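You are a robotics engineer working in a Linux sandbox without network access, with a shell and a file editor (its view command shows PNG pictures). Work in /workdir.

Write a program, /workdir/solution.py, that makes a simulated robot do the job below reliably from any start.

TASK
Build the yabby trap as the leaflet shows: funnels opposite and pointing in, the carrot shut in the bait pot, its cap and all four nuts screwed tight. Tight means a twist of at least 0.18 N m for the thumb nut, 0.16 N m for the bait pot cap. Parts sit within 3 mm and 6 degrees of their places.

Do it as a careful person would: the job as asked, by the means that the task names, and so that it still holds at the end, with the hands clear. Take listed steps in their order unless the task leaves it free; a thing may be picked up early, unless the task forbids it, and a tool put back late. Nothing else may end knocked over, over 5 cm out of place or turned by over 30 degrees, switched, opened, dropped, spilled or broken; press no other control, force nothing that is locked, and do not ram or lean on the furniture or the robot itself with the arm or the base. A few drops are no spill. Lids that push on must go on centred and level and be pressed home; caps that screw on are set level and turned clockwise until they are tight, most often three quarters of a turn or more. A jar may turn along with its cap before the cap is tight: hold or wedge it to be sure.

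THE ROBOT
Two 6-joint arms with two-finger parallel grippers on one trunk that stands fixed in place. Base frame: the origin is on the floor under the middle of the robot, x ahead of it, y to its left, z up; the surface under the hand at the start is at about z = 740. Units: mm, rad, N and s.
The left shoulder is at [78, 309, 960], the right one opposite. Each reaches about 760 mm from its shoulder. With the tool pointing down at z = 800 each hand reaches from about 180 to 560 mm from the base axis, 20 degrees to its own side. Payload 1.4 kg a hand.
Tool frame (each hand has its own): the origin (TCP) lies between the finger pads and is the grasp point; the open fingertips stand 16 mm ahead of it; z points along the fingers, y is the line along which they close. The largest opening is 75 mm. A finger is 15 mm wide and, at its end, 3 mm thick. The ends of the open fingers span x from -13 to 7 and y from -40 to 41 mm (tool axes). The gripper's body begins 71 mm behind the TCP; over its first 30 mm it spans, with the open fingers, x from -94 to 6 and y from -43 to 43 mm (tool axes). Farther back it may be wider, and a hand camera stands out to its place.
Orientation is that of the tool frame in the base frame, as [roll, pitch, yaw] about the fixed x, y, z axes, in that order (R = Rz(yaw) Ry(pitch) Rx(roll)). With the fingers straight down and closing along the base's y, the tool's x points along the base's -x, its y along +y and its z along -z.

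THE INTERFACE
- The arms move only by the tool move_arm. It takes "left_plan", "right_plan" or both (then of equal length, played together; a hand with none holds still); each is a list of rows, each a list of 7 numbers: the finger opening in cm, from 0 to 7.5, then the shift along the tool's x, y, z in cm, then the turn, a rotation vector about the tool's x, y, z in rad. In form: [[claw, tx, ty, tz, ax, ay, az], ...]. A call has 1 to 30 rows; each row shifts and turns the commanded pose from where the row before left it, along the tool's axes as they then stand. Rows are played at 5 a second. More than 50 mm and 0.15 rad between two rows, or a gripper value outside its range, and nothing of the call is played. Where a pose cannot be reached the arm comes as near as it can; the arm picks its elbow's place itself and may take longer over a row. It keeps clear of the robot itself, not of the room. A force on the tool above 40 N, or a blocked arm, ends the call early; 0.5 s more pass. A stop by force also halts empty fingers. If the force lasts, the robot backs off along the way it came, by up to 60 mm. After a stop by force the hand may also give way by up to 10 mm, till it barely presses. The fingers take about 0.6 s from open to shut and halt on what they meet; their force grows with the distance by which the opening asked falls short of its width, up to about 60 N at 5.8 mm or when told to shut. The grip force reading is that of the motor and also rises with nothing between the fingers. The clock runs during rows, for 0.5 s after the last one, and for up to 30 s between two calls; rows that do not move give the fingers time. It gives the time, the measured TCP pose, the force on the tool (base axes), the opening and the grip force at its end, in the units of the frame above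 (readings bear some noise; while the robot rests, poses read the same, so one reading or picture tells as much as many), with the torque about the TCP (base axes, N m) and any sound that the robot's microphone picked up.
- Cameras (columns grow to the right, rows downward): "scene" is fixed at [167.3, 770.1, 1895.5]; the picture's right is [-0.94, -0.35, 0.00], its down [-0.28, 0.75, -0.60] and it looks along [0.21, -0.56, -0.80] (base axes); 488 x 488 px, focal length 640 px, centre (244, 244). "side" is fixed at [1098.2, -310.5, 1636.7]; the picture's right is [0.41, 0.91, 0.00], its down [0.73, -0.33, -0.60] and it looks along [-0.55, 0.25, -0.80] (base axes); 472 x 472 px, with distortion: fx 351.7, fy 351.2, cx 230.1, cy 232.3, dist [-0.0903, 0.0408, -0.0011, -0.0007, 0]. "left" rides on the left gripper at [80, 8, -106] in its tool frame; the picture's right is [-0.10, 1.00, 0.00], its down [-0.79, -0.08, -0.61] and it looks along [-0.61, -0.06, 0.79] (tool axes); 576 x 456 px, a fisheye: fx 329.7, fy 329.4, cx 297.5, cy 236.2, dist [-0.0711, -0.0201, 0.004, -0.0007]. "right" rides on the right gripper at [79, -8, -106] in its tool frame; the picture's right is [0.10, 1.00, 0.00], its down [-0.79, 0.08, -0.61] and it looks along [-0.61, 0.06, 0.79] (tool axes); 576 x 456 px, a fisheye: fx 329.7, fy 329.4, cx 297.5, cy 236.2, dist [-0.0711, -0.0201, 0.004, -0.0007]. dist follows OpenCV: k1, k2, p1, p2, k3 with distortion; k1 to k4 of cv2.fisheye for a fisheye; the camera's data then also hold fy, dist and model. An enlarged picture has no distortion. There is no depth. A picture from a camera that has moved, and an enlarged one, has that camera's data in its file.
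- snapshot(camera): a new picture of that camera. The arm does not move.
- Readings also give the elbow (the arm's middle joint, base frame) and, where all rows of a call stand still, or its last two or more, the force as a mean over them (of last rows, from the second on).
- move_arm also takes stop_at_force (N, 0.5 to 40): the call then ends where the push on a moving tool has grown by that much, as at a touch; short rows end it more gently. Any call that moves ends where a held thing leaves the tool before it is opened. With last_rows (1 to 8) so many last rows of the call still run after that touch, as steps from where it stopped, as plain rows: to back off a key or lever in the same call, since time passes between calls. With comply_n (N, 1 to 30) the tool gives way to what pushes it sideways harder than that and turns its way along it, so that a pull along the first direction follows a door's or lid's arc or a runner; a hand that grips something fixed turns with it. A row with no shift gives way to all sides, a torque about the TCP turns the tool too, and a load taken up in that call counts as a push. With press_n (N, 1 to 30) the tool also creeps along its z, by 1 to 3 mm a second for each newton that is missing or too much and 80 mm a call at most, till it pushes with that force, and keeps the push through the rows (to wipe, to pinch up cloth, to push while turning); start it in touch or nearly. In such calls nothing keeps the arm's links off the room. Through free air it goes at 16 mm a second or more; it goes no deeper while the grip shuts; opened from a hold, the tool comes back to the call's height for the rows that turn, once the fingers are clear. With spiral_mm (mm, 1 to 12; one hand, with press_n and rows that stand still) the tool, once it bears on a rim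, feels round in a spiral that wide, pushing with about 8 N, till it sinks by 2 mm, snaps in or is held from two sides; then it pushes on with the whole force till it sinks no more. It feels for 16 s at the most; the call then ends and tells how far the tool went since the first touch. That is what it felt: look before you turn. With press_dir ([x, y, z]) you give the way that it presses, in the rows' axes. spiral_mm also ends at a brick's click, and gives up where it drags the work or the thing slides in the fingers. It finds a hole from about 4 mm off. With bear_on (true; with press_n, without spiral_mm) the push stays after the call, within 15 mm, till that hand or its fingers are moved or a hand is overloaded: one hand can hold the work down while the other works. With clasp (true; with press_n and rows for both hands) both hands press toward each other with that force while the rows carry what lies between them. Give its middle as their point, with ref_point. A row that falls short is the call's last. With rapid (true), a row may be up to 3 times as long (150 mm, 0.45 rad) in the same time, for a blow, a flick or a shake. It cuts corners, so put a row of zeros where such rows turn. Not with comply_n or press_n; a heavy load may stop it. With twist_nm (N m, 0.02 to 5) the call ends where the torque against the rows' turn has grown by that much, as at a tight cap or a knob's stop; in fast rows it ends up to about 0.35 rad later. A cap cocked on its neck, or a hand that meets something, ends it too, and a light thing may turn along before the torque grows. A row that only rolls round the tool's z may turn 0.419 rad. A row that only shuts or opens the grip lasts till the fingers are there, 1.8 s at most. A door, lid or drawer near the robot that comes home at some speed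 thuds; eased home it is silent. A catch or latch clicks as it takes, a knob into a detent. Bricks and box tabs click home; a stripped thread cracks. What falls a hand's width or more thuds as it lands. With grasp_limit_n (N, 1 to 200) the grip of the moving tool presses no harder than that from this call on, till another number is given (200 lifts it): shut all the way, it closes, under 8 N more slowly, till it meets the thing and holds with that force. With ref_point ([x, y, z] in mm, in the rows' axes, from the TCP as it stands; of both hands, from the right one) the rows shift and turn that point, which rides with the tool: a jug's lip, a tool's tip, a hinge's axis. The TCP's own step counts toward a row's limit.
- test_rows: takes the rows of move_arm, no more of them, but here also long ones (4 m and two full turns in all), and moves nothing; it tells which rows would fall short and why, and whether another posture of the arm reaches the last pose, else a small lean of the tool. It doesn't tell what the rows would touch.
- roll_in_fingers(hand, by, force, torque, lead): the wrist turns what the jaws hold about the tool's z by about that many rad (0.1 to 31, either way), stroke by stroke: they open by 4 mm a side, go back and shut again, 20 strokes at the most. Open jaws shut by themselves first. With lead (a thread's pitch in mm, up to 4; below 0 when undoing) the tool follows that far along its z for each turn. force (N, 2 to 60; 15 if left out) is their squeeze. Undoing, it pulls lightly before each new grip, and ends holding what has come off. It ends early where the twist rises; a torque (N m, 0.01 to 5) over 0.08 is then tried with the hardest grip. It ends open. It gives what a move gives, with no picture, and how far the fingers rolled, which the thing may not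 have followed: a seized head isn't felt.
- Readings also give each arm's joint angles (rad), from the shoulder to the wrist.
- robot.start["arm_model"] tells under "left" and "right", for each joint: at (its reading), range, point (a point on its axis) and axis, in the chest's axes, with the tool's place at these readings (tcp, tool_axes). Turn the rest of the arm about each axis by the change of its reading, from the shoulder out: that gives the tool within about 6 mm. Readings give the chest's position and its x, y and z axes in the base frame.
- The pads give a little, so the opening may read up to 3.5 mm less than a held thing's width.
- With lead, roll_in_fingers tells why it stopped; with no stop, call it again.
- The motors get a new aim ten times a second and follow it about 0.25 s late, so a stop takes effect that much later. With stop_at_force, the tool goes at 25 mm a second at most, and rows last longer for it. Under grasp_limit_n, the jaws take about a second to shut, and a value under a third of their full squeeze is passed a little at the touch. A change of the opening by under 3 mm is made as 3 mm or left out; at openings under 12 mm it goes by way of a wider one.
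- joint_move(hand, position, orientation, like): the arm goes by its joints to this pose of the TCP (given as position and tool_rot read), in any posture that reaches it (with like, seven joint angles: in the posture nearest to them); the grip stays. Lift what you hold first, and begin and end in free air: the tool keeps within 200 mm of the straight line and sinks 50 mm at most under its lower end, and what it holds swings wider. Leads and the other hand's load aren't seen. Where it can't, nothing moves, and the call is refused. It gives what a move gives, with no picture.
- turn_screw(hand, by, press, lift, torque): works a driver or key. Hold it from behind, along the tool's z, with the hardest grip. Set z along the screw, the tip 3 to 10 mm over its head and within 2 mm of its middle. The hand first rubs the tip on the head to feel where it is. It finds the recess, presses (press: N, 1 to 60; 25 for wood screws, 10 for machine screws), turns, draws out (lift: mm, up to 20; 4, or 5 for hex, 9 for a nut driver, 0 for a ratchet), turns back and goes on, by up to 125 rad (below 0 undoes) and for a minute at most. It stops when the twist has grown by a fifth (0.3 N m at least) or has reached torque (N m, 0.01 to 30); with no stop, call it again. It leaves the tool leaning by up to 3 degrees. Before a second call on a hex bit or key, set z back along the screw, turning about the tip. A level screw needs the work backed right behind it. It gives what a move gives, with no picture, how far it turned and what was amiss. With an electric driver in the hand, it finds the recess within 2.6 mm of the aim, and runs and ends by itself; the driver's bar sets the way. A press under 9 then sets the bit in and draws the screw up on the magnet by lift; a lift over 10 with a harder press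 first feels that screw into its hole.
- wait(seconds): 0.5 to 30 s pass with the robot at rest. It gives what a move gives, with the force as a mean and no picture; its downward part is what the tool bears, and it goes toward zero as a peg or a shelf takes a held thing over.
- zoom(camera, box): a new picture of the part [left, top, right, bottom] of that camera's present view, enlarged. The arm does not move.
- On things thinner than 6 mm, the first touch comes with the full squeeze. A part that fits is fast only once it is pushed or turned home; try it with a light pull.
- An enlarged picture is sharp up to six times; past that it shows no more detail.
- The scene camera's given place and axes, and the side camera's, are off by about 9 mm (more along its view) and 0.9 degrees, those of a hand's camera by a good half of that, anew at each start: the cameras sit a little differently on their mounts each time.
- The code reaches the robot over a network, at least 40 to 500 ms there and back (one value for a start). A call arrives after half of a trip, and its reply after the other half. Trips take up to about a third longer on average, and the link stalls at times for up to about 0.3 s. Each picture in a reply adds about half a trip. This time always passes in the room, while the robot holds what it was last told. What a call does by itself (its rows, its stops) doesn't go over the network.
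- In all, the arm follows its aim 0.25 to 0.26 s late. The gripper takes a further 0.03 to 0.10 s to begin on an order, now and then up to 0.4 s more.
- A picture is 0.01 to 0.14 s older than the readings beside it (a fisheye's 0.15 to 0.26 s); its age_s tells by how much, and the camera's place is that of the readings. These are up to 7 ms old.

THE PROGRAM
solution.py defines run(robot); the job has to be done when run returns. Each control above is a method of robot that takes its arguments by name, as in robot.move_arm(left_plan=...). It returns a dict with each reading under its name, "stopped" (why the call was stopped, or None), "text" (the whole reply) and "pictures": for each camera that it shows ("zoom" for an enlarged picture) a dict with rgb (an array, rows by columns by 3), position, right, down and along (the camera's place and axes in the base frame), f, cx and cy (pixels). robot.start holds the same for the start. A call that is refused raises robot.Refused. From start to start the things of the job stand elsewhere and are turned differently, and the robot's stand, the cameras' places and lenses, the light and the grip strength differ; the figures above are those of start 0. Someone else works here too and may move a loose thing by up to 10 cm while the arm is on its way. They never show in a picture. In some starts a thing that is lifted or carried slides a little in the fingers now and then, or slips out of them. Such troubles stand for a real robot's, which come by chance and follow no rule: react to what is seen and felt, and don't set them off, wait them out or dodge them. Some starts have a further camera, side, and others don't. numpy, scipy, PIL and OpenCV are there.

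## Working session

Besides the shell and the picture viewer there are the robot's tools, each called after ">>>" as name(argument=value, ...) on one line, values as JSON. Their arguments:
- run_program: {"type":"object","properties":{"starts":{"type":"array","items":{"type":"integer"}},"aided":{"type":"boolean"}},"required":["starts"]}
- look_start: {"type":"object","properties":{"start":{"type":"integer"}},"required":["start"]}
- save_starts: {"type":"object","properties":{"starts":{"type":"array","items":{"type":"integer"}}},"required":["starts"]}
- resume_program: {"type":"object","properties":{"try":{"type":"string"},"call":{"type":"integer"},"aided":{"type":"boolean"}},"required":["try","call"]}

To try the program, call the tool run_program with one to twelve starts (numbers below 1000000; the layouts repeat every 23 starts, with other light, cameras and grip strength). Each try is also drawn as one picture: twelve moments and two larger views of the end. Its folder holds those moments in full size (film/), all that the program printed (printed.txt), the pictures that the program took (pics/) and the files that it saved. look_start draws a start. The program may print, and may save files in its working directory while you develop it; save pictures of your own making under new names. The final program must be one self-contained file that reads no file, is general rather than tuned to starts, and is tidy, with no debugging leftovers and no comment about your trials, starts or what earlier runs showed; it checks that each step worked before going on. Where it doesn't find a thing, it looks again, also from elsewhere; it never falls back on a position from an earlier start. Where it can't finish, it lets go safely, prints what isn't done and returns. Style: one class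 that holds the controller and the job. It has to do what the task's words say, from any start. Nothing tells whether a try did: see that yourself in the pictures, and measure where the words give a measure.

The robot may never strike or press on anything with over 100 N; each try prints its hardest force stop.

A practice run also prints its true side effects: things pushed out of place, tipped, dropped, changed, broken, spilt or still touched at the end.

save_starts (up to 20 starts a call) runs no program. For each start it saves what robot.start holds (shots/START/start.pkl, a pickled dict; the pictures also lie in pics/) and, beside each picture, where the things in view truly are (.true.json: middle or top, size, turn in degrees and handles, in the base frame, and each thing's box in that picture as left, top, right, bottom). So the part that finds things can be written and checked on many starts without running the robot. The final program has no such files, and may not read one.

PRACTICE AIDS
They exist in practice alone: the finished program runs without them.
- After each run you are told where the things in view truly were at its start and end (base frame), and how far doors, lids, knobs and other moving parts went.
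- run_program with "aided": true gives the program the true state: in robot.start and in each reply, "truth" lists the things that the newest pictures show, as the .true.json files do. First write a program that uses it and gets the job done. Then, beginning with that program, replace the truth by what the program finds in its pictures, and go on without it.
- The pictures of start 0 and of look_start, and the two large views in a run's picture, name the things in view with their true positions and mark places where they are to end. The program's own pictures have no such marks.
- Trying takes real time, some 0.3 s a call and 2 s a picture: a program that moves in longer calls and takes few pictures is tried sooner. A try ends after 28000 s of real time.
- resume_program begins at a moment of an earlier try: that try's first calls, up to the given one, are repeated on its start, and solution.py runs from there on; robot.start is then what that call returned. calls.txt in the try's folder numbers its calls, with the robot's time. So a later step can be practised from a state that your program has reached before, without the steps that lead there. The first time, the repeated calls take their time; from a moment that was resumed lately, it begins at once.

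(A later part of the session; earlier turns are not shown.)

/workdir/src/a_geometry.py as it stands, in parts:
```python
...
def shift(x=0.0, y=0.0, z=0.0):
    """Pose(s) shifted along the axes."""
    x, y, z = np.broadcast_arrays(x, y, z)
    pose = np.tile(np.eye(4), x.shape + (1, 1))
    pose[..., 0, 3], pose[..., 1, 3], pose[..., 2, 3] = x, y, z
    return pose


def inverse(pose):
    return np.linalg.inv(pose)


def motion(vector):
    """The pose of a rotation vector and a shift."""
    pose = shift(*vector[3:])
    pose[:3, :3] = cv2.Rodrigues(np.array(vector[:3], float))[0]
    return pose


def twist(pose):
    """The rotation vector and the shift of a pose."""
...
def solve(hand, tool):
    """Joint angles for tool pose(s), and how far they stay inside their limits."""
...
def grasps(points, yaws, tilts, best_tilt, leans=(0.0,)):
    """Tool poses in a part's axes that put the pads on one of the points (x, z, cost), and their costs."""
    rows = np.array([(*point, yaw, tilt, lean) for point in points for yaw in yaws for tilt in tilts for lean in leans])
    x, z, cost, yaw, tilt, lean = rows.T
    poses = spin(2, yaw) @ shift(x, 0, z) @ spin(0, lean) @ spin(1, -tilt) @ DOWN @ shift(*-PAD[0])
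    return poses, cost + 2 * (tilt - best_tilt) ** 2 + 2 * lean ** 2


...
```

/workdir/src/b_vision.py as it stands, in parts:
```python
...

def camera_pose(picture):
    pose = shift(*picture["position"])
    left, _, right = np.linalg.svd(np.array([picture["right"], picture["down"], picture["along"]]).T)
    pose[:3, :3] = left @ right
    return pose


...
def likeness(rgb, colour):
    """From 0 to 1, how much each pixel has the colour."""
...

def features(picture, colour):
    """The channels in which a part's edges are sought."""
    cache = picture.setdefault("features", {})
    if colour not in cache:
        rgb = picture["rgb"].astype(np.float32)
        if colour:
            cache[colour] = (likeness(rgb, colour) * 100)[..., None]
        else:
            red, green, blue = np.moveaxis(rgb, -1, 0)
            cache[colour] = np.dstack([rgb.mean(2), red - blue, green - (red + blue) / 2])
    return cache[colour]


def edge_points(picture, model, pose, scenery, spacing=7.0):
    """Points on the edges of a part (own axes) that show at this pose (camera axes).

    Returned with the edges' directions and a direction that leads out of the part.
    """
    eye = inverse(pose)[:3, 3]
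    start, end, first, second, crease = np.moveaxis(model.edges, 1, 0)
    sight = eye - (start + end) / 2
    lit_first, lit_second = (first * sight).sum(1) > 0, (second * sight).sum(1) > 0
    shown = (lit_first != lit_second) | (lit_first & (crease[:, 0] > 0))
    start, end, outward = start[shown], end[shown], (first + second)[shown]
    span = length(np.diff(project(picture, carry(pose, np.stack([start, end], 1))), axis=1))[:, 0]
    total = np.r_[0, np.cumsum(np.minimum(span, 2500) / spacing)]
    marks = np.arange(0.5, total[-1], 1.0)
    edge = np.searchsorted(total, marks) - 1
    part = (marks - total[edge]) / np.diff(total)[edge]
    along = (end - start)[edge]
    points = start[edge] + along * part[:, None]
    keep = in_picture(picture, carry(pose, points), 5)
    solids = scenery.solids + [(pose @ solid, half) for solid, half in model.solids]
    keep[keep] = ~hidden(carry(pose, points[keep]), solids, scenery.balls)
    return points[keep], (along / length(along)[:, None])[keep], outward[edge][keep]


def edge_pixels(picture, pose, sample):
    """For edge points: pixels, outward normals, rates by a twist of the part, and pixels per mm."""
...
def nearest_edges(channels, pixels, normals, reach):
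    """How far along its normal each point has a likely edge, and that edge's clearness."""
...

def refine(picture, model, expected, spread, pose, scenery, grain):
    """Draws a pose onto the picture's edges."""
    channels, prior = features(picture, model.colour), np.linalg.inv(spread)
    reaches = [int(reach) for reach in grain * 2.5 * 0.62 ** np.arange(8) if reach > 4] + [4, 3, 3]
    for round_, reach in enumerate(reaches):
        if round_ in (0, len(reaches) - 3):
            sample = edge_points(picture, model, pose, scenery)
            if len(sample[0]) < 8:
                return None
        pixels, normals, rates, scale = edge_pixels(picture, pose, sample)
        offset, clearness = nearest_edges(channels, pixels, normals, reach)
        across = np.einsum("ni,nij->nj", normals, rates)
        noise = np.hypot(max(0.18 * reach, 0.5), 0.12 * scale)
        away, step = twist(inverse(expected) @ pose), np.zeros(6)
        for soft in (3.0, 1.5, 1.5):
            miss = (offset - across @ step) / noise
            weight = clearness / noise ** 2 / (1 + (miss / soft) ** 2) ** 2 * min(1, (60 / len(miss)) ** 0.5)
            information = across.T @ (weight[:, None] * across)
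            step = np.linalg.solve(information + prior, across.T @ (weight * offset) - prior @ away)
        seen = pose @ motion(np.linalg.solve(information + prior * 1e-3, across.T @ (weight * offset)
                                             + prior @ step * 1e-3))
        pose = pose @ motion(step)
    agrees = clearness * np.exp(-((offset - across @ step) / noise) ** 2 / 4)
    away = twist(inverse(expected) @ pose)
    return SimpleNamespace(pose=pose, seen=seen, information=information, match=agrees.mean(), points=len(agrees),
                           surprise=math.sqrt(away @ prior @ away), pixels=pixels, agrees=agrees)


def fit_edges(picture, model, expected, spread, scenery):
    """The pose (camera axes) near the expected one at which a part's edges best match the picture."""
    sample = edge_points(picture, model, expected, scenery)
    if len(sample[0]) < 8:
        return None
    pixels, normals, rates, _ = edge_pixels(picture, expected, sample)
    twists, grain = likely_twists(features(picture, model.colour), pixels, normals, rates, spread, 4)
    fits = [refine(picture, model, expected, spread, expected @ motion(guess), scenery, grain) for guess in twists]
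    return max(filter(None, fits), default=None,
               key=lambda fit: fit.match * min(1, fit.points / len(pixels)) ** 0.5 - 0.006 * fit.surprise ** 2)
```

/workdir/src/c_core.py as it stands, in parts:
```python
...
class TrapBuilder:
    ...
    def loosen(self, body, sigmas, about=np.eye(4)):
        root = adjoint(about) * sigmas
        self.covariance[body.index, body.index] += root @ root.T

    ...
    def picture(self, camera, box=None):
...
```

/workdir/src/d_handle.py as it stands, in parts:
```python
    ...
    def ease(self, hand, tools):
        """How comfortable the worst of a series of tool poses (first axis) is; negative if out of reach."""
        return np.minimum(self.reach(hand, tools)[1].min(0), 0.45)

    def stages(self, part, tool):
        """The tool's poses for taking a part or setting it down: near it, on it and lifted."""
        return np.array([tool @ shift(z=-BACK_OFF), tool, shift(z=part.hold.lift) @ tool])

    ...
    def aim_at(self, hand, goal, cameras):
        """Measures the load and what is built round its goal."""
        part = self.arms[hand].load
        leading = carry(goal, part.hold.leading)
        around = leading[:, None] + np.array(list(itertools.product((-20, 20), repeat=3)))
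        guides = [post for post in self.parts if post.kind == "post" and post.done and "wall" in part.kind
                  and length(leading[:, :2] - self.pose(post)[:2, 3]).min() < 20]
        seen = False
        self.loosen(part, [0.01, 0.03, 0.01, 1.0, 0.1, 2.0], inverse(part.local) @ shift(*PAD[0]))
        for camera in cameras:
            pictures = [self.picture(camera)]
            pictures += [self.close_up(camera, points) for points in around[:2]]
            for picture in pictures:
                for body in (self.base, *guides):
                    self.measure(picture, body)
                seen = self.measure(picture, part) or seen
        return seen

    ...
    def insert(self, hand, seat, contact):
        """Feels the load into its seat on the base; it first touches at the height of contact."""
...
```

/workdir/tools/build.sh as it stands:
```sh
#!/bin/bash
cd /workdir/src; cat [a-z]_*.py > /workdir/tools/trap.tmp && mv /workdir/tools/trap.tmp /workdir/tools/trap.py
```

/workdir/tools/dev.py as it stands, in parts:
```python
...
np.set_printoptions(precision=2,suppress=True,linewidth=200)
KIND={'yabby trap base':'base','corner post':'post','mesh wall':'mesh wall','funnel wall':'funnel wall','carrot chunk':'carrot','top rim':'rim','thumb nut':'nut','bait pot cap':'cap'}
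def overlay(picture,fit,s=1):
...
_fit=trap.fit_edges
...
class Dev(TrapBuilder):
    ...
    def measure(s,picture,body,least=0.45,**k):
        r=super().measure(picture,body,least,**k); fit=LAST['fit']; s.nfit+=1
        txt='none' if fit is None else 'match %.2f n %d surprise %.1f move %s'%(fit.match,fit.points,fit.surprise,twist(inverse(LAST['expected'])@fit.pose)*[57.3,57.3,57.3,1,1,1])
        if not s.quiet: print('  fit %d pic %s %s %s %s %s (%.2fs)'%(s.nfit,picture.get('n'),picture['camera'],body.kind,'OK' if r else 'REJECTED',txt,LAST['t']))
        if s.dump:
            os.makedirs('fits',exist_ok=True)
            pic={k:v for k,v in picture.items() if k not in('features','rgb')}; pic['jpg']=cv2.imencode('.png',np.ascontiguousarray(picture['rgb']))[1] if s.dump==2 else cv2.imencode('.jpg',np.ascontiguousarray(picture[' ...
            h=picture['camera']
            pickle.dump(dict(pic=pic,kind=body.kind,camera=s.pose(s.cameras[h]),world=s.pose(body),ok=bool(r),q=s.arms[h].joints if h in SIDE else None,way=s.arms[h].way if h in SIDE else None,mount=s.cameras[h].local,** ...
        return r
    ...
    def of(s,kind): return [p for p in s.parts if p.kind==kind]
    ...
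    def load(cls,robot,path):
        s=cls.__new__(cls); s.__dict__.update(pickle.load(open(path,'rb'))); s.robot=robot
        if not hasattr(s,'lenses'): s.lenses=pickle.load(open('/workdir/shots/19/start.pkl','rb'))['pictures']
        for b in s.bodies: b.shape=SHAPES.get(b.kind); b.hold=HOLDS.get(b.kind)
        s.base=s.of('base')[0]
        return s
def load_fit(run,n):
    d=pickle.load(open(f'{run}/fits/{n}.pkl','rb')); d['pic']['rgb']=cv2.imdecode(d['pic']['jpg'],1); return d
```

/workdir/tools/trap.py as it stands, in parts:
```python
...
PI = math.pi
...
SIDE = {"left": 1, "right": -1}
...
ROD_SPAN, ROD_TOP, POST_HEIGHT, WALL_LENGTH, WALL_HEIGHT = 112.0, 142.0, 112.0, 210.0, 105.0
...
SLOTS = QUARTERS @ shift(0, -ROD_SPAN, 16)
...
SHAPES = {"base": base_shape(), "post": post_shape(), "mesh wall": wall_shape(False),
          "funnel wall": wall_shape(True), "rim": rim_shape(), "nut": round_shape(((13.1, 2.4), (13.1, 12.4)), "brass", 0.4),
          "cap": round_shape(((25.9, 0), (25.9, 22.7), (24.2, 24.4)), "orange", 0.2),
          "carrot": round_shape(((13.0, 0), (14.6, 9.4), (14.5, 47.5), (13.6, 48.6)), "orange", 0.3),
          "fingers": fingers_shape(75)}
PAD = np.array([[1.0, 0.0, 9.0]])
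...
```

View /workdir/v/z.png

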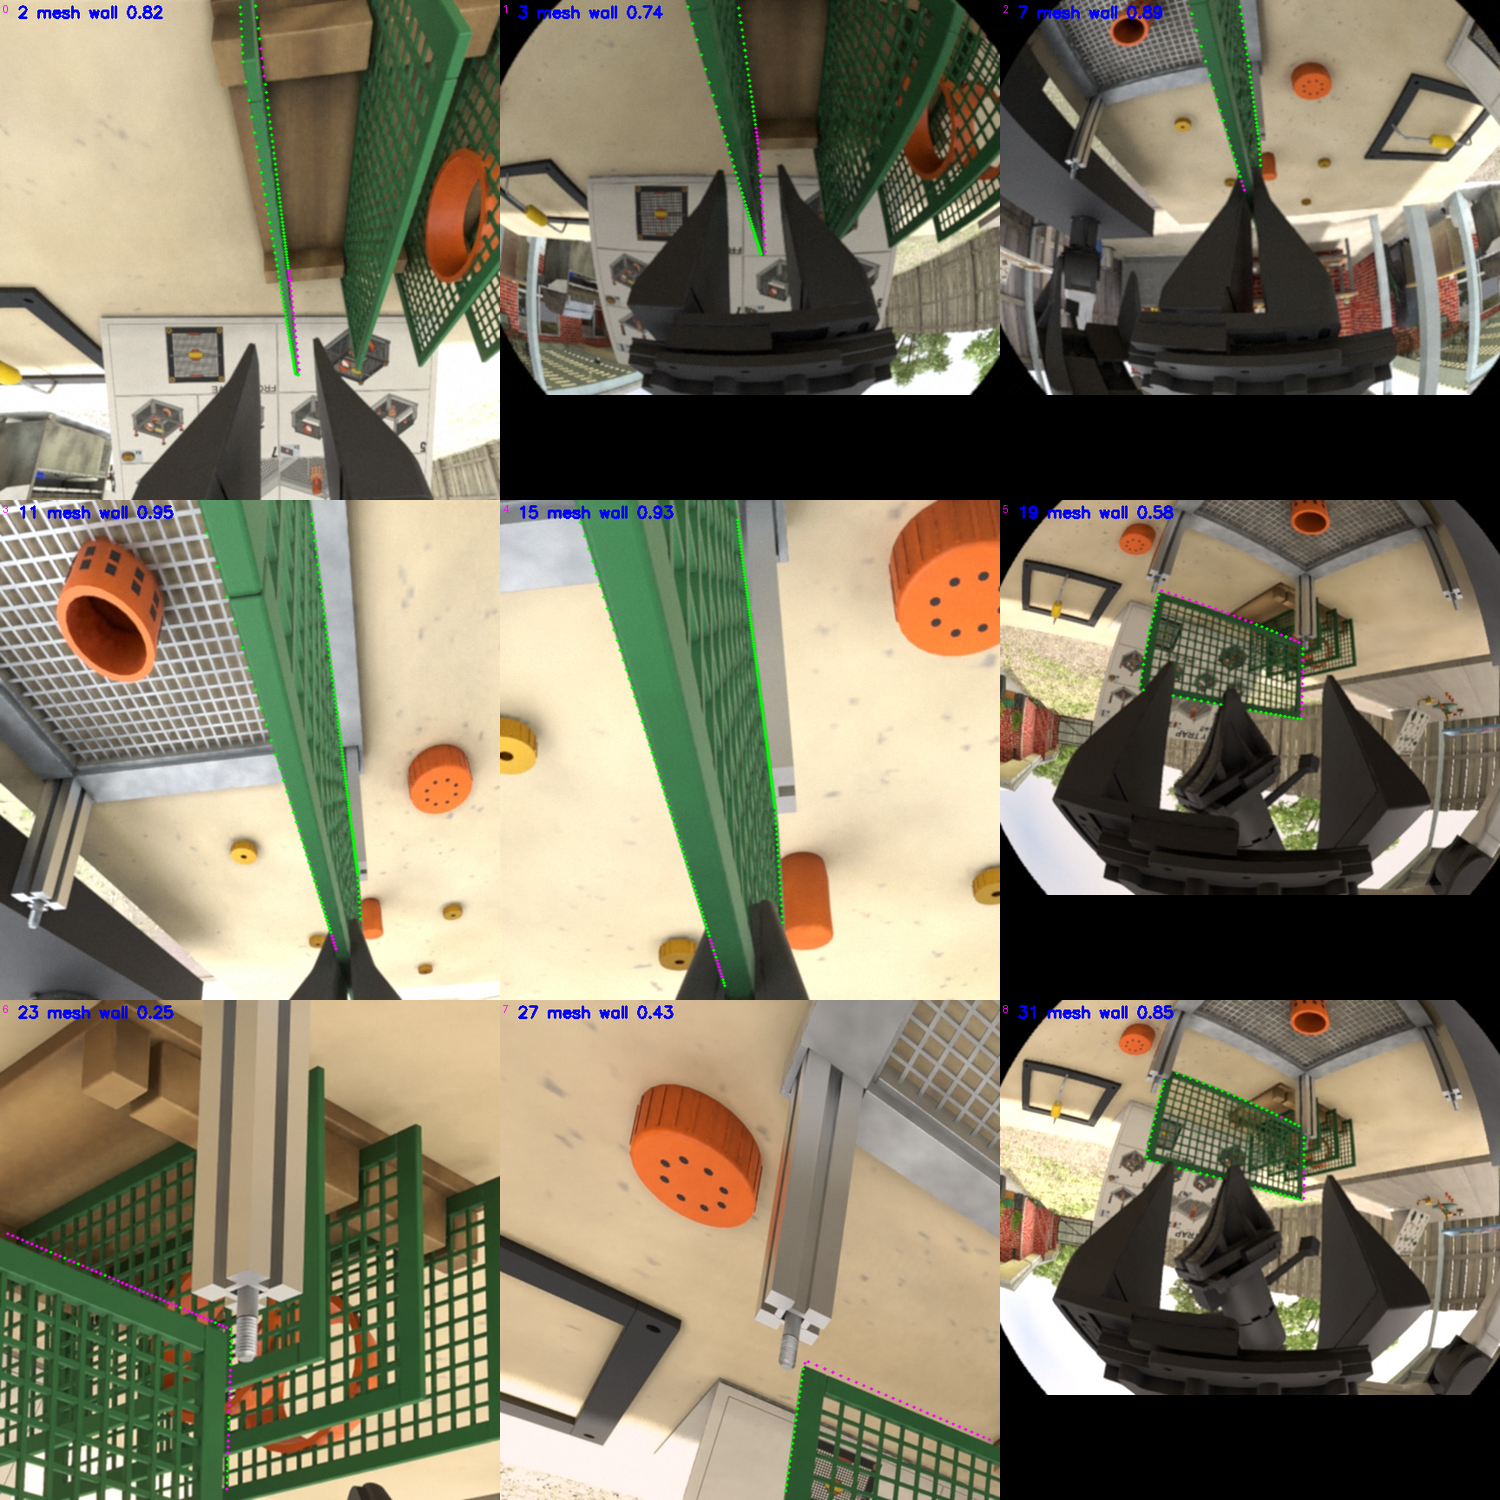

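```bash
cd /workdir; python3 - <<'E'
p='src/b_vision.py'; s=open(p).read()
old=s[s.index('def refine('):s.index('def fit_edges(')]
new='''def refine(picture, model, expected, spread, pose, scenery, grain):
    """Draws a pose onto the picture's edges; the part may look a little stouter or leaner than its model."""
    channels, prior = features(picture, model.colour), np.linalg.inv(spread)
    reaches = [int(reach) for reach in grain * 2.5 * 0.62 ** np.arange(8) if reach > 4] + [4, 3, 3]
    stout = 0.0
    for round_, reach in enumerate(reaches):
        if round_ in (0, len(reaches) - 3):
            sample = edge_points(picture, model, pose, scenery)
            if len(sample[0]) < 8:
                return None
        pixels, normals, rates, scale = edge_pixels(picture, pose, sample)
        swell = np.hypot(0.25, 0.18 * scale)
        offset, clearness = nearest_edges(channels, pixels + normals * (swell * stout)[:, None], normals, reach)
        across = np.einsum("ni,nij->nj", normals, rates)
        noise = np.hypot(max(0.18 * reach, 0.5), 0.12 * scale)
        away, miss, offset = twist(inverse(expected) @ pose), offset / noise, offset + swell * stout
        for soft in (3.0, 1.5, 1.5):
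            weight = clearness / noise ** 2 / (1 + (miss / soft) ** 2) ** 2 * min(1, (60 / len(miss)) ** 0.5)
            share = weight * swell / (weight @ swell ** 2 + 1)
            weighted = weight[:, None] * (across - np.outer(swell, share @ across))
            information, pull = weighted.T @ across, weighted.T @ offset
            step = np.linalg.solve(information + prior, pull - prior @ away)
            stout = share @ (offset - across @ step)
            miss = (offset - across @ step - swell * stout) / noise
        seen = pose @ motion(np.linalg.solve(information + prior * 1e-3, pull + prior @ step * 1e-3))
        pose = pose @ motion(step)
    agrees = clearness * np.exp(-miss ** 2 / 4)
    away = twist(inverse(expected) @ pose)
    return SimpleNamespace(pose=pose, seen=seen, information=information, match=agrees.mean(), points=len(agrees),
                           surprise=math.sqrt(away @ prior @ away + stout ** 2), pixels=pixels, agrees=agrees, stout=stout)


'''
s=s.replace(old,new); open(p,'w').write(s)
p='tools/dev.py'; s=open(p).read()
s=s.replace("surprise %.1f move %s'%(fit.match,fit.points,fit.surprise,","surprise %.1f stout %.1f move %s'%(fit.match,fit.points,fit.surprise,fit.stout,")
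open(p,'w').write(s)
E
tools/build.sh; cat > tools/refit.py <<'E'
"""refit dumped fits with the current code: refit.py run kind [n...]"""
from dev import *
import glob
np.set_printoptions(precision=1)
run,kind=sys.argv[1:3]
ns=[int(n) for n in sys.argv[3:]] or sorted(int(os.path.basename(f)[:-4]) for f in glob.glob(run+'/fits/*.pkl'))
for n in ns:
    d=load_fit(run,n)
    if kind not in d['kind']: continue
    f=trap._fit(d['pic'],SHAPES[d['kind']],d['expected'],d['spread'],d['scenery']) if hasattr(trap,'_fit') else fit_edges(d['pic'],SHAPES[d['kind']],d['expected'],d['spread'],d['scenery'])
    o=d['fit']
    if f and o: print(n,d['pic']['camera'],'f %d'%d['pic']['f'],'old %.2f'%o.match,twist(inverse(d['expected'])@o.pose)*[57,57,57,1,1,1],'new %.2f n %d sur %.1f stout %.1f'%(f.match,f.points,f.surprise,f.stout),twist(inverse(d['expected'])@f.pose)*[57,57,57,1,1,1],np.sqrt(np.diag(np.linalg.inv(f.information+np.diag([100]*3+[.01]*3))))*[57,57,57,1,1,1])
E
cd tools; python3 refit.py ../runs/023_start19 wall; python3 refit.py ../runs/022_start19 wall;  python3 refit.py ../runs/022_start19 post | cut -c1-140
```

```text
2 left f 349 old 0.82 [-2.4  0.3 -0.1 -0.7 -2.8 -1.7] new 0.88 n 129 sur 2.8 stout -2.2 [-1.9  0.2 -0.1 -1.6 -2.3 -1. ] [0.1 1.1 0.1 3.3 0.2 2.6]
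3 left f 329 old 0.74 [-0.1  0.1 -0.  -0.3 -0.4 -0.8] new 0.83 n 90 sur 3.2 stout -1.8 [ 0.2  0.4 -0.1 -1.2 -0.2 -0.7] [0.2 0.8 0.2 8.5 0.4 2.7]
7 left f 329 old 0.89 [-0.4  2.4 -0.3 -4.2 -1.  -0.6] new 0.89 n 51 sur 1.3 stout -0.3 [-0.4  2.3 -0.3 -4.2 -0.9 -0.4] [0.5 0.8 0.1 8.9 0.4 4.4]
11 left f 463 old 0.95 [ 0.2 -0.6  0.1  1.   0.3 -0.3] new 0.95 n 148 sur 1.7 stout 0.8 [ 0.1 -0.6  0.1  1.1  0.1 -0.6] [0.4 0.5 0.1 8.5 0.3 3.8]
15 left f 1086 old 0.93 [ 0.  -0.9  0.2  1.8  0.2  1.4] new 0.92 n 221 sur 3.3 stout 0.7 [-0.1 -0.8  0.1  1.7  0.1  1.2] [0.3 0.5 0.1 6.6 0.3 2.9]
19 right f 329 old 0.58 [-0.  -0.9  0.   0.2  0.2  0.3] new 0.75 n 74 sur 5.3 stout -2.7 [-0.1 -1.   0.   0.9  0.3  1.1] [0.5 0.1 0.4 0.8 1.5 0.6]
23 right f 1597 old 0.25 [ 0.1 -0.1  0.   0.  -0.2 -0. ] new 0.27 n 80 sur 1.9 stout -0.2 [ 0.1  0.1  0.1 -0.2 -0.1  0.3] [2.1 2.3 3.7 7.8 7.  4.3]
27 right f 763 old 0.43 [ 0.  -0.1  0.   0.4 -0.   0. ] new 0.43 n 50 sur 1.5 stout 1.0 [ 0.  -0.1  0.   0.2 -0.   0. ] [ 5.5  1.4  5.6  3.2  9.7 10. ]
31 right f 329 old 0.85 [ 2.2 -0.3  0.2 -0.3  4.5 -1. ] new 0.90 n 68 sur 3.4 stout -2.8 [ 0.9 -0.2  0.4  0.6  2.  -0.3] [0.5 0.1 0.3 0.8 1.4 0.7]
35 right f 1607 old 0.59 [-0.3  0.2  0.1 -0.3 -0.4 -0.1] new 0.59 n 89 sur 1.9 stout 0.9 [-0.2  0.2  0.1 -0.2 -0.2 -0.1] [2.4 2.6 3.4 7.6 6.5 5. ]
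39 right f 772 old 0.98 [-0.1  0.2  0.2  0.   0.1 -0.1] new 0.97 n 51 sur 2.1 stout 0.2 [-0.1  0.2  0.2 -0.   0.2 -0.1] [5.3 1.3 1.7 2.  7.8 6. ]
40 right f 658 old 0.80 [ 0.   0.1 -0.1 -0.  -0.  -1.2] new 0.79 n 54 sur 0.6 stout -0.0 [ 0.   0.1 -0.1 -0.  -0.  -1.2] [ 4.9  3.2  4.7 10.   8.7  6.9]
41 left f 390 old 0.82 [-2.4 -0.  -0.1  0.  -2.6 -0.1] new 0.82 n 142 sur 1.9 stout -1.0 [-2.2  0.  -0.1 -0.5 -2.4 -0.2] [0.1 0.9 0.  1.9 0.3 7.2]
42 left f 329 old 0.69 [-0.   0.2 -0.2 -0.3 -0.8 -1.1] new 0.71 n 98 sur 1.9 stout -0.7 [ 0.1  0.2 -0.1 -0.5 -0.7 -0.8] [0.2 1.2 0.2 9.1 0.2 3.1]
46 left f 329 old 0.85 [-0.1  0.4  0.1 -0.9 -0.5  0.8] new 0.83 n 52 sur 0.7 stout 0.1 [-0.1  0.2  0.1 -0.5 -0.5  0.9] [0.7 1.2 0.1 9.8 0.5 9.6]
50 left f 534 old 0.96 [ 0.1 -0.4 -0.   0.7  0.1  0. ] new 0.95 n 151 sur 0.8 stout 0.2 [ 0.  -0.4 -0.   0.6  0.1 -0.1] [0.5 0.6 0.1 8.3 0.4 6.9]
54 left f 1153 old 0.99 [-0.  -0.  -0.   0.1 -0.  -0.1] new 0.99 n 179 sur 0.5 stout -0.2 [ 0.  -0.1 -0.   0.1  0.  -0.1] [0.5 0.7 0.1 8.1 0.4 6.3]
55 right f 518 old 0.94 [ 0.  -0.1  0.3  0.4  1.2 -0.1] new 0.86 n 28 sur 0.9 stout -0.2 [ 0.2 -0.2  0.   0.5  1.8 -0.5] [ 0.4  4.8  0.5 10.   0.8 10. ]
38 left f 464 old 0.79 [-2.3  0.2 -0.3  0.4 -2.8 -2. ] new 0.88 n 143 sur 2.8 stout -1.9 [-2.   0.2 -0.2 -1.8 -2.4 -1.2] [0.1 0.7 0.  4.1 0.1 2.3]
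39 left f 395 old 0.94 [-0.1  0.1 -0.2 -1.3 -2.5 -0.6] new 0.95 n 65 sur 2.4 stout -1.1 [-0.1  0.  -0.2 -1.4 -2.  -0.1] [1.4 0.7 1.5 0.2 2.3 0.5]
40 left f 509 old 0.77 [0.1 0.  0.2 0.1 2.4 0.3] new 0.76 n 177 sur 2.3 stout -0.7 [ 0.1 -0.   0.2 -0.3  2.   0.5] [0.1 0.1 0.1 0.6 0.5 0.3]
41 left f 418 old 0.95 [-0.1  0.1 -0.1 -0.8 -1.  -1. ] new 0.96 n 89 sur 2.0 stout -1.0 [-0.1  0.  -0.  -0.9 -0.7 -0.4] [0.2 0.1 0.1 0.2 0.5 0.8]
9 left f 584 old 0.64 [ 0.2  0.3 -0.3  0.6  0.2  0. ] new 0.64 n 228 sur 1.3 stout 0.1 [ 0.2  0.3 -0.3  0.6  0.2 -0.1] [0.2 0.1 0.3 0.1 0.3 
10 left f 360 old 0.63 [-0.  -0.   0.2  0.2  0.7 -0.3] new 0.63 n 197 sur 1.3 stout 0.1 [-0.  -0.   0.2  0.2  0.8 -0.3] [0.3 0.1 0.4 0.1 0.3
12 left f 329 old 0.84 [-0.  -0.3  0.3  0.7  0.6 -0. ] new 0.84 n 135 sur 0.8 stout -0.3 [ 0.  -0.3  0.4  0.6  0.3  0.1] [0.3 0.1 0.5 0.1 0.
14 left f 554 old 0.75 [ 0.   0.   0.1 -0.2 -0.1 -0. ] new 0.75 n 177 sur 1.4 stout -0.1 [ 0.1  0.   0.2 -0.2 -0.1  0. ] [0.6 0.1 0.2 0.1 0.
15 left f 595 old 0.85 [ 0.3  0.  -0.2 -0.5  0.3  0.7] new 0.85 n 76 sur 1.3 stout -0.1 [ 0.3  0.1 -0.2 -0.5  0.2  0.8] [0.4 0.3 0.3 0.5 1.4
16 left f 590 old 0.63 [ 0.1  0.   0.8 -0.8  1.5  0.2] new 0.62 n 244 sur 0.7 stout -0.1 [ 0.1  0.   0.9 -0.8  1.3  0.3] [0.2 0.1 0.3 0.1 0.
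17 left f 370 old 0.58 [-0.1 -0.1  0.2 -0.4 -0.2 -0.3] new 0.58 n 209 sur 1.3 stout 0.0 [-0.1 -0.1  0.2 -0.4 -0.2 -0.3] [0.3 0.1 0.4 0.1 0.3
19 left f 329 old 0.83 [ 0.  -0.2  0.4  0.3  0.1  0.3] new 0.84 n 139 sur 0.5 stout 0.1 [-0.  -0.2  0.3  0.3  0.1  0.2] [0.4 0.1 0.5 0.1 0.3
21 left f 533 old 0.78 [ 0.1 -0.   0.  -0.1  0.   0. ] new 0.79 n 188 sur 1.2 stout -0.1 [ 0.2 -0.   0.  -0.1 -0.   0. ] [0.6 0.1 0.2 0.1 0.
22 left f 563 old 0.84 [ 0.1 -0.  -0.6  0.7 -1.   0.5] new 0.84 n 207 sur 1.3 stout 0.4 [ 0.1 -0.  -0.8  0.7 -0.5  0.3] [0.4 0.  0.3 0.1 0.9
23 left f 567 old 0.77 [ 0.1  0.1 -0.7  0.5  0.5  0.5] new 0.78 n 184 sur 1.2 stout 0.1 [ 0.1  0.1 -0.7  0.5  0.5  0.4] [0.1 0.1 0.2 0.1 0.3
24 left f 329 old 0.69 [-0.  -0.  -0.   0.8 -0.2 -0.3] new 0.67 n 145 sur 1.5 stout 0.1 [-0.  -0.  -0.   0.8 -0.1 -0.3] [0.2 0.1 0.3 0.1 0.3
26 left f 329 old 0.81 [ 0.3  0.6  0.1 -0.6  0.6 -0.1] new 0.81 n 124 sur 0.9 stout 0.1 [ 0.3  0.6  0.1 -0.6  0.7 -0.2] [0.2 0.1 0.3 0.1 0.3
28 left f 645 old 0.89 [-0.1  0.1 -0.3 -0.2 -0.1 -0.1] new 0.89 n 142 sur 1.6 stout -0.3 [-0.1  0.1 -0.2 -0.2 -0.2  0. ] [0.4 0.1 0.2 0.1 0.
29 left f 583 old 0.91 [ 0.3 -0.1  0.5  0.1 -0.8  0.5] new 0.91 n 90 sur 1.5 stout 0.3 [ 0.2 -0.1  0.5  0.1 -0.6  0.1] [0.4 0.2 0.2 0.3 1.1 
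30 left f 593 old 0.71 [-0.  -0.  -0.1  1.2  1.2 -0.3] new 0.71 n 234 sur 1.0 stout 0.1 [-0.  -0.  -0.1  1.2  1.3 -0.4] [0.2 0.1 0.2 0.1 0.4
31 left f 369 old 0.65 [ 0.1  0.   0.2 -0.2  0.4  0.3] new 0.65 n 199 sur 1.1 stout 0.0 [ 0.1  0.   0.2 -0.2  0.4  0.3] [0.3 0.1 0.3 0.1 0.3
32 left f 370 old 0.66 [0.  0.  0.1 0.3 0.2 0. ] new 0.66 n 199 sur 1.7 stout -0.0 [0.  0.  0.1 0.3 0.1 0. ] [0.2 0.1 0.3 0.1 0.3 0.2]
34 left f 329 old 0.90 [ 0.2  0.5  0.4 -0.6 -0.2 -0.1] new 0.89 n 136 sur 0.7 stout 0.3 [ 0.1  0.5  0.2 -0.5  0.  -0.2] [0.3 0.1 0.5 0.1 0.3
36 left f 556 old 0.87 [ 0.1 -0.1 -0.  -0.   0.   0.1] new 0.87 n 163 sur 1.1 stout -0.0 [ 0.1 -0.1 -0.  -0.   0.   0.1] [0.6 0.1 0.2 0.1 0.
37 left f 516 old 0.52 [-0.3  0.2 -0.   0.1  3.2  3.6] new 0.65 n 168 sur 4.7 stout -1.8 [-0.3 -0.1 -0.7  0.5  2.8  4.2] [0.4 0.1 0.5 0.1 1.
```

```bash
cd /workdir; python3 - <<'E'
p='src/b_vision.py'; s=open(p).read()
old=s[s.index('def features('):s.index('def edge_points(')]
new='''def features(picture, colour, fine=False):
    """The channels in which a part's edges are sought; the fine ones are linear, so that blur shifts no edge."""
    cache = picture.setdefault("features", {})
    if (colour, fine) not in cache:
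        rgb = picture["rgb"].astype(np.float32)
        if colour and not fine:
            cache[colour, fine] = (likeness(rgb, colour) * 100)[..., None]
        else:
            cache[colour, fine] = rgb @ np.array(MIXES[colour], np.float32).T
    return cache[colour, fine]


'''
s=s.replace(old,new)
s=s.replace('def camera_pose(','''MIXES = {"green": [(-1, 1, 0)], "orange": [(1, -1, 0)], "brass": [(0, 1, -1)], "black": [(-0.33, -0.33, -0.33)],
         None: [(0.33, 0.33, 0.33), (1, 0, -1), (-0.5, 1, -0.5)]}


def camera_pose(''',1)
s=s.replace('''    channels, prior = features(picture, model.colour), np.linalg.inv(spread)
    reaches''','''    prior = np.linalg.inv(spread)
    reaches''')
s=s.replace('''        swell = np.hypot(0.25, 0.18 * scale)
''','''        channels, swell = features(picture, model.colour, reach < 4), np.hypot(0.3, 0.18 * scale)
''')
open(p,'w').write(s)
E
tools/build.sh; cd tools; python3 refit.py ../runs/023_start19 wall | cut -c1-22,55-140; python3 refit.py ../runs/022_start19 wall| cut -c1-22,55-140; ls ../runs
```

```text
2 left f 349 old 0.82 new 0.83 n 132 sur 2.5 stout -1.7 [-1.9  0.1 -0.2 -2.  -2.3 -0.8] [0.2 1.4 0.1 4.5 0.2
3 left f 329 old 0.74 new 0.64 n 90 sur 1.8 stout -0.6 [ 0.1  0.1 -0.2 -0.6 -0.2 -0.3] [0.3 0.8 0.2 8.7 0.4 
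7 left f 329 old 0.89 new 0.72 n 51 sur 0.6 stout 0.1 [-0.3  0.2  0.1 -0.4 -0.7  0.8] [0.5 0.9 0.2 9.3 0.4 4
11 left f 463 old 0.95 new 0.92 n 148 sur 2.9 stout 1.4 [ 0.  -1.2  0.2  2.1  0.1 -0.2] [0.5 0.5 0.1 8.5 0.3
15 left f 1086 old 0.9] new 0.79 n 223 sur 3.4 stout 1.3 [-0.  -0.9  0.1  1.6  0.1  0.8] [0.4 0.5 0.1 7.3 0.
19 right f 329 old 0.5] new 0.78 n 74 sur 4.8 stout -1.5 [-0.1 -0.9  0.   0.9  0.2  1.3] [0.5 0.1 0.3 0.8 1.
23 right f 1597 old 0. ] new 0.19 n 80 sur 1.9 stout 0.0 [ 0.1  0.1  0.1 -0.2 -0.2  0.2] [2.1 2.3 3.7 7.8 7.
27 right f 763 old 0.4] new 0.42 n 50 sur 2.0 stout 1.4 [ 0.  -0.1  0.   0.3 -0.   0. ] [ 5.5  1.4  5.6  3.2
31 right f 329 old 0.8] new 0.87 n 68 sur 2.1 stout -1.7 [ 0.3 -0.1  0.1  0.8  1.   0.4] [0.5 0.1 0.3 0.8 1.
35 right f 1607 old 0.1] new 0.70 n 89 sur 2.9 stout 0.9 [-0.4  0.2  0.  -0.2 -0.3 -0.2] [2.4 2.6 3.4 7.6 6.
39 right f 772 old 0.9] new 0.94 n 51 sur 2.4 stout 0.7 [-0.1  0.2  0.2  0.1  0.1 -0.1] [5.3 1.3 1.7 2.  7.8
40 right f 658 old 0.8] new 0.96 n 54 sur 0.6 stout -0.0 [ 0.   0.1 -0.1 -0.  -0.  -1. ] [ 4.9  3.2  4.7 10.
41 left f 390 old 0.82 new 0.81 n 141 sur 2.1 stout -0.9 [-2.3  0.1 -0.2 -0.9 -2.6 -0.2] [0.1 1.  0.1 1.9 0.
42 left f 329 old 0.69 new 0.62 n 98 sur 1.4 stout -0.3 [ 0.1  0.1 -0.1 -0.3 -0.6 -0.4] [0.2 1.3 0.2 9.  0.3
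46 left f 329 old 0.85 new 0.73 n 52 sur 0.8 stout 0.2 [-0.1 -0.8  0.1  1.2 -0.4  0.9] [0.7 1.2 0.2 9.6 0.5 
50 left f 534 old 0.96 new 0.94 n 151 sur 1.2 stout 0.2 [-0.  -0.5  0.   0.9  0.1  0. ] [0.6 0.6 0.1 8.4 0.4
54 left f 1153 old 0.9] new 0.89 n 179 sur 0.8 stout -0.4 [-0.  -0.2  0.   0.4  0.   0.2] [0.5 0.7 0.1 8.1 0
55 right f 518 old 0.9] new 0.66 n 28 sur 1.0 stout -0.3 [ 0.2 -0.2 -0.   0.5  1.8 -0.7] [ 0.4  5.   0.5 10.
38 left f 464 old 0.79 new 0.84 n 143 sur 2.3 stout -1.0 [-2.1  0.1 -0.2 -2.5 -2.5 -1. ] [0.1 0.7 0.  4.2 0.
39 left f 395 old 0.94 new 0.95 n 65 sur 2.1 stout -0.8 [-0.1 -0.  -0.1 -1.2 -1.8  0.3] [1.4 0.7 1.5 0.2 2.3
40 left f 509 old 0.77.65 n 177 sur 2.5 stout 0.4 [ 0.   0.   0.2 -0.6  1.6  0.9] [0.1 0.1 0.1 0.6 0.6 0.3]
41 left f 418 old 0.95 new 0.94 n 89 sur 1.5 stout -0.3 [-0.   0.  -0.  -0.9 -0.4 -0.3] [0.3 0.1 0.1 0.2 0.5
003_start9
004_start0
005_start19
006_start0
007_start19
008_start1
008_start2
008_start5
009_start19
010_start19
011_start19
012_start19
013_start19
014_start19
015_start19
016_start19
017_start19
018_start19
019_start19
020_start19
021_start19
022_start19
023_start19
```

```bash
cd /workdir; python3 - <<'E'
p='src/b_vision.py'; s=open(p).read()
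old=s[s.index('def features('):s.index('def edge_points(')]
new='''def features(picture, colour):
    """The channels in which a part's edges are sought."""
    cache = picture.setdefault("features", {})
    if colour not in cache:
        rgb = picture["rgb"].astype(np.float32)
        if colour:
            cache[colour] = (likeness(rgb, colour) * 100)[..., None]
        else:
            red, green, blue = np.moveaxis(rgb, -1, 0)
            cache[colour] = np.dstack([rgb.mean(2), red - blue, green - (red + blue) / 2])
    return cache[colour]


'''
s=s.replace(old,new)
s=s[:s.index('MIXES =')]+s[s.index('def camera_pose('):]
s=s.replace('''    prior = np.linalg.inv(spread)
    reaches''','''    channels, prior = features(picture, model.colour), np.linalg.inv(spread)
    reaches''')
s=s.replace('''        channels, swell = features(picture, model.colour, reach < 4), np.hypot(0.3, 0.18 * scale)
''','''        swell = np.hypot(0.55 if model.colour else 0.25, 0.18 * scale)
''')
open(p,'w').write(s)
p='src/d_handle.py'; s=open(p).read()
s=s.replace('''        self.loosen(part, [0.01, 0.03, 0.01, 1.0, 0.1, 2.0], inverse(part.local) @ shift(*PAD[0]))
        for camera in cameras:
''','''        for camera in cameras:
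            self.loosen(part, [0.01, 0.03, 0.01, 1.0, 0.1, 2.0], inverse(part.local) @ shift(*PAD[0]))
''')
open(p,'w').write(s)
E
tools/build.sh; cat > /tmp/ho.py <<'E'
import sys; sys.path.insert(0,'/workdir/tools')
from dev import *
import time
s=Dev.load(None,'/workdir/runs/023_start19/mesh.pkl')
w=s.of('funnel wall')[0]
G,cost=grasps([(x, WALL_HEIGHT - 9, abs(x) / 80) for x in (0,-25,-50,-65)], (0, PI), np.radians([0,10,20,30,37,44]), 0.35)
lab=[(x,y,t) for x in (0,-25,-50,-65) for y in (0,180) for t in (0,10,20,30,37,44)]
for w in s.of('funnel wall'):
    e=s.ease('left',s.stages(w,s.pose(w)@G)); print('pick',[(l,round(v,2)) for l,v in zip(lab,e) if v>.03])
for m in SLOTS:
    g=s.pose(s.base)@m; 
    for h in SIDE:
        e=s.ease(h,np.array([g@G,shift(z=125)@g@G])); print(np.round(g[:2,3]),h,[(l,round(v,2)) for l,v in zip(lab,e) if v>.06])
E
python3 /tmp/ho.py | sed 's/np.float64//g'
```

```text
pick [((0, 0, 10), (0.17)), ((0, 0, 20), (0.45)), ((0, 0, 30), (0.45)), ((0, 0, 37), (0.45)), ((0, 0, 44), (0.45)), ((-25, 0, 10), (0.34)), ((-25, 0, 20), (0.45)), ((-25, 0, 30), (0.45)), ((-25, 0, 37), (0.45)), ((-25, 0, 44), (0.45)), ((-50, 0, 10), (0.42)), ((-50, 0, 20), (0.45)), ((-50, 0, 30), (0.45)), ((-50, 0, 37), (0.45)), ((-50, 0, 44), (0.45)), ((-65, 0, 0), (0.11)), ((-65, 0, 10), (0.45)), ((-65, 0, 20), (0.45)), ((-65, 0, 30), (0.45)), ((-65, 0, 37), (0.45)), ((-65, 0, 44), (0.45))]
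pick [((0, 0, 10), (0.22)), ((0, 0, 20), (0.45)), ((0, 0, 30), (0.45)), ((0, 0, 37), (0.45)), ((0, 0, 44), (0.45)), ((-25, 0, 10), (0.36)), ((-25, 0, 20), (0.45)), ((-25, 0, 30), (0.45)), ((-25, 0, 37), (0.45)), ((-25, 0, 44), (0.45)), ((-50, 0, 0), (0.04)), ((-50, 0, 10), (0.44)), ((-50, 0, 20), (0.45)), ((-50, 0, 30), (0.45)), ((-50, 0, 37), (0.45)), ((-50, 0, 44), (0.45)), ((-65, 0, 0), (0.13)), ((-65, 0, 10), (0.45)), ((-65, 0, 20), (0.45)), ((-65, 0, 30), (0.45)), ((-65, 0, 37), (0.45)), ((-65, 0, 44), (0.45))]
[307. 125.] left [((0, 180, 0), (0.17)), ((0, 180, 10), (0.32)), ((0, 180, 20), (0.45)), ((0, 180, 30), (0.45)), ((0, 180, 37), (0.45)), ((0, 180, 44), (0.45)), ((-25, 180, 0), (0.19)), ((-25, 180, 10), (0.33)), ((-25, 180, 20), (0.45)), ((-25, 180, 30), (0.45)), ((-25, 180, 37), (0.45)), ((-25, 180, 44), (0.45)), ((-50, 180, 0), (0.2)), ((-50, 180, 10), (0.32)), ((-50, 180, 20), (0.44)), ((-50, 180, 30), (0.45)), ((-50, 180, 37), (0.45)), ((-50, 180, 44), (0.44)), ((-65, 180, 0), (0.2)), ((-65, 180, 10), (0.32)), ((-65, 180, 20), (0.42)), ((-65, 180, 30), (0.45)), ((-65, 180, 37), (0.45)), ((-65, 180, 44), (0.43))]
[307. 125.] right [((0, 180, 30), (0.13)), ((0, 180, 37), (0.27)), ((0, 180, 44), (0.39)), ((-25, 180, 30), (0.15)), ((-25, 180, 37), (0.26)), ((-25, 180, 44), (0.36)), ((-50, 180, 30), (0.15)), ((-50, 180, 37), (0.24)), ((-50, 180, 44), (0.32)), ((-65, 180, 30), (0.14)), ((-65, 180, 37), (0.22)), ((-65, 180, 44), (0.29))]
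[194.  13.] left [((0, 0, 0), (0.14)), ((0, 0, 10), (0.33)), ((0, 0, 20), (0.45)), ((0, 0, 30), (0.45)), ((0, 0, 37), (0.45)), ((0, 0, 44), (0.45)), ((-25, 0, 0), (0.17)), ((-25, 0, 10), (0.34)), ((-25, 0, 20), (0.45)), ((-25, 0, 30), (0.45)), ((-25, 0, 37), (0.45)), ((-25, 0, 44), (0.43)), ((-50, 0, 0), (0.19)), ((-50, 0, 10), (0.34)), ((-50, 0, 20), (0.45)), ((-50, 0, 30), (0.45)), ((-50, 0, 37), (0.45)), ((-50, 0, 44), (0.37)), ((-65, 0, 0), (0.2)), ((-65, 0, 10), (0.34)), ((-65, 0, 20), (0.45)), ((-65, 0, 30), (0.45)), ((-65, 0, 37), (0.44)), ((-65, 0, 44), (0.34))]
[194.  13.] right [((0, 180, 0), (0.11)), ((0, 180, 10), (0.32)), ((0, 180, 20), (0.45)), ((0, 180, 30), (0.45)), ((0, 180, 37), (0.45)), ((0, 180, 44), (0.45)), ((-25, 180, 0), (0.15)), ((-25, 180, 10), (0.34)), ((-25, 180, 20), (0.45)), ((-25, 180, 30), (0.45)), ((-25, 180, 37), (0.45)), ((-25, 180, 44), (0.45)), ((-50, 180, 0), (0.18)), ((-50, 180, 10), (0.34)), ((-50, 180, 20), (0.45)), ((-50, 180, 30), (0.45)), ((-50, 180, 37), (0.45)), ((-50, 180, 44), (0.4)), ((-65, 180, 0), (0.19)), ((-65, 180, 10), (0.35)), ((-65, 180, 20), (0.45)), ((-65, 180, 30), (0.45)), ((-65, 180, 37), (0.45)), ((-65, 180, 44), (0.37))]
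[306. -99.] left [((0, 0, 30), (0.24)), ((0, 0, 37), (0.36)), ((0, 0, 44), (0.45)), ((-25, 0, 20), (0.07)), ((-25, 0, 30), (0.24)), ((-25, 0, 37), (0.35)), ((-25, 0, 44), (0.45)), ((-50, 0, 20), (0.1)), ((-50, 0, 30), (0.24)), ((-50, 0, 37), (0.33)), ((-50, 0, 44), (0.41)), ((-65, 0, 20), (0.11)), ((-65, 0, 30), (0.23)), ((-65, 0, 37), (0.31)), ((-65, 0, 44), (0.38))]
[306. -99.] right [((0, 0, 0), (0.16)), ((0, 0, 10), (0.31)), ((0, 0, 20), (0.45)), ((0, 0, 30), (0.45)), ((0, 0, 37), (0.45)), ((0, 0, 44), (0.45)), ((-25, 0, 0), (0.18)), ((-25, 0, 10), (0.32)), ((-25, 0, 20), (0.45)), ((-25, 0, 30), (0.45)), ((-25, 0, 37), (0.45)), ((-25, 0, 44), (0.45)), ((-50, 0, 0), (0.2)), ((-50, 0, 10), (0.31)), ((-50, 0, 20), (0.43)), ((-50, 0, 30), (0.45)), ((-50, 0, 37), (0.45)), ((-50, 0, 44), (0.45)), ((-65, 0, 0), (0.2)), ((-65, 0, 10), (0.31)), ((-65, 0, 20), (0.41)), ((-65, 0, 30), (0.45)), ((-65, 0, 37), (0.45)), ((-65, 0, 44), (0.45))]
[418.  12.] left [((0, 180, 20), (0.15)), ((0, 180, 30), (0.37)), ((0, 180, 37), (0.45)), ((0, 180, 44), (0.45)), ((-25, 180, 20), (0.19)), ((-25, 180, 30), (0.38)), ((-25, 180, 37), (0.45)), ((-25, 180, 44), (0.45)), ((-50, 180, 20), (0.22)), ((-50, 180, 30), (0.37)), ((-50, 180, 37), (0.45)), ((-50, 180, 44), (0.45)), ((-65, 180, 10), (0.07)), ((-65, 180, 20), (0.23)), ((-65, 180, 30), (0.37)), ((-65, 180, 37), (0.45)), ((-65, 180, 44), (0.45))]
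[418.  12.] right [((0, 0, 20), (0.13)), ((0, 0, 30), (0.38)), ((0, 0, 37), (0.45)), ((0, 0, 44), (0.45)), ((-25, 0, 20), (0.19)), ((-25, 0, 30), (0.4)), ((-25, 0, 37), (0.45)), ((-25, 0, 44), (0.45)), ((-50, 0, 20), (0.22)), ((-50, 0, 30), (0.4)), ((-50, 0, 37), (0.45)), ((-50, 0, 44), (0.45)), ((-65, 0, 20), (0.24)), ((-65, 0, 30), (0.4)), ((-65, 0, 37), (0.45)), ((-65, 0, 44), (0.45))]
```

```bash
cd /workdir; ls runs/017_start19 runs/016_start19; for r in 015 016 017 018; do echo == $r; grep -l twist_nm runs/${r}_start19/*.py 2>/dev/null; done; grep -A1 "top rim" v/layouts.txt | grep rim | tr -d '\n' | sed 's/   top rim //g'; echo; grep "base" v/layouts.txt | tr -d '\n' | sed 's/   yabby trap base //g'; echo;  grep "mesh" v/layouts.txt | tr -d '\n' | sed 's/   mesh wall //g'
```

```text
runs/016_start19:
calls.txt
film
film.png
fits
hover0.pkl
hover1.pkl
pics
printed.txt
solution.py

runs/017_start19:
calls.txt
film
film.png
pics
printed.txt
solution.py
== 015
runs/015_start19/solution.py
== 016
== 017
== 018
[(716, -431, -1)][(585, -207, -81)][(740, -278, -17)][(725, -97, -15)][(771, -362, -178)][(632, -261, -99)][(719, -310, -97)][(663, -255, -89)][(677, -171, -96)][(594, -134, 103)][(645, -330, -1)][(664, -214, -93)][(639, -243, -87)][(787, -336, -175)][(729, -283, 92)][(656, -276, -82)][(669, -311, 180)][(694, -273, -88)][(672, -319, 90)][(767, -253, -5)][(700, -314, 85)][(673, -229, -93)][(592, 165, -48)][(716, -431, -1)][(585, -208, -81)][(740, -278, -17)]
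[(588, -44, -91)][(571, 102, -82)][(610, 52, -97)][(423, 211, -93)][(606, -49, -89)][(602, 49, -96)][(583, 15, -91)][(573, 49, -97)][(570, 112, -91)][(500, 213, -91)][(573, -42, -95)][(638, 105, -87)][(595, 47, -87)][(625, -40, -91)][(598, 34, -89)][(577, 19, -179)][(623, -22, -84)][(623, 7, -94)][(574, 14, 0)][(301, 7, -177)][(571, 62, -91)][(620, 104, -85)][(411, 402, -41)][(588, -44, -91)][(571, 102, -82)][(610, 52, -97)]
[(550, 136, 4), (546, 190, 4)][(502, 292, 3), (500, 346, 3)][(556, 237, 4), (552, 291, 4)][(509, 383, -1), (510, 437, -1)][(494, 129, -1), (495, 183, -1)][(485, 238, 1), (484, 292, 1)][(565, 194, 0), (565, 248, 0)][(519, 238, -4), (523, 292, -4)][(552, 291, -3), (555, 345, -3)][(529, 382, 0), (529, 436, 0)][(567, 139, 4), (563, 192, 4)][(472, 279, -3), (475, 333, -3)][(539, 244, -1), (540, 298, -1)][(558, 136, -4), (562, 190, -4)][(471, 221, 2), (469, 275, 2)][(484, 192, 1), (483, 246, 1)][(557, 175, 12), (546, 227, 12)][(571, 186, 1), (570, 240, 1)][(502, 183, -2), (504, 237, -2)][(556, 143, 2), (554, 197, 2)][(544, 233, 3), (541, 287, 3)][(526, 285, -3), (529, 339, -3)][(254, 525, 44), (216, 564, 44)][(550, 136, 4), (546, 190, 4)][(502, 292, 3), (500, 346, 3)][(556, 237, 4), (552, 291, 4)]
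```

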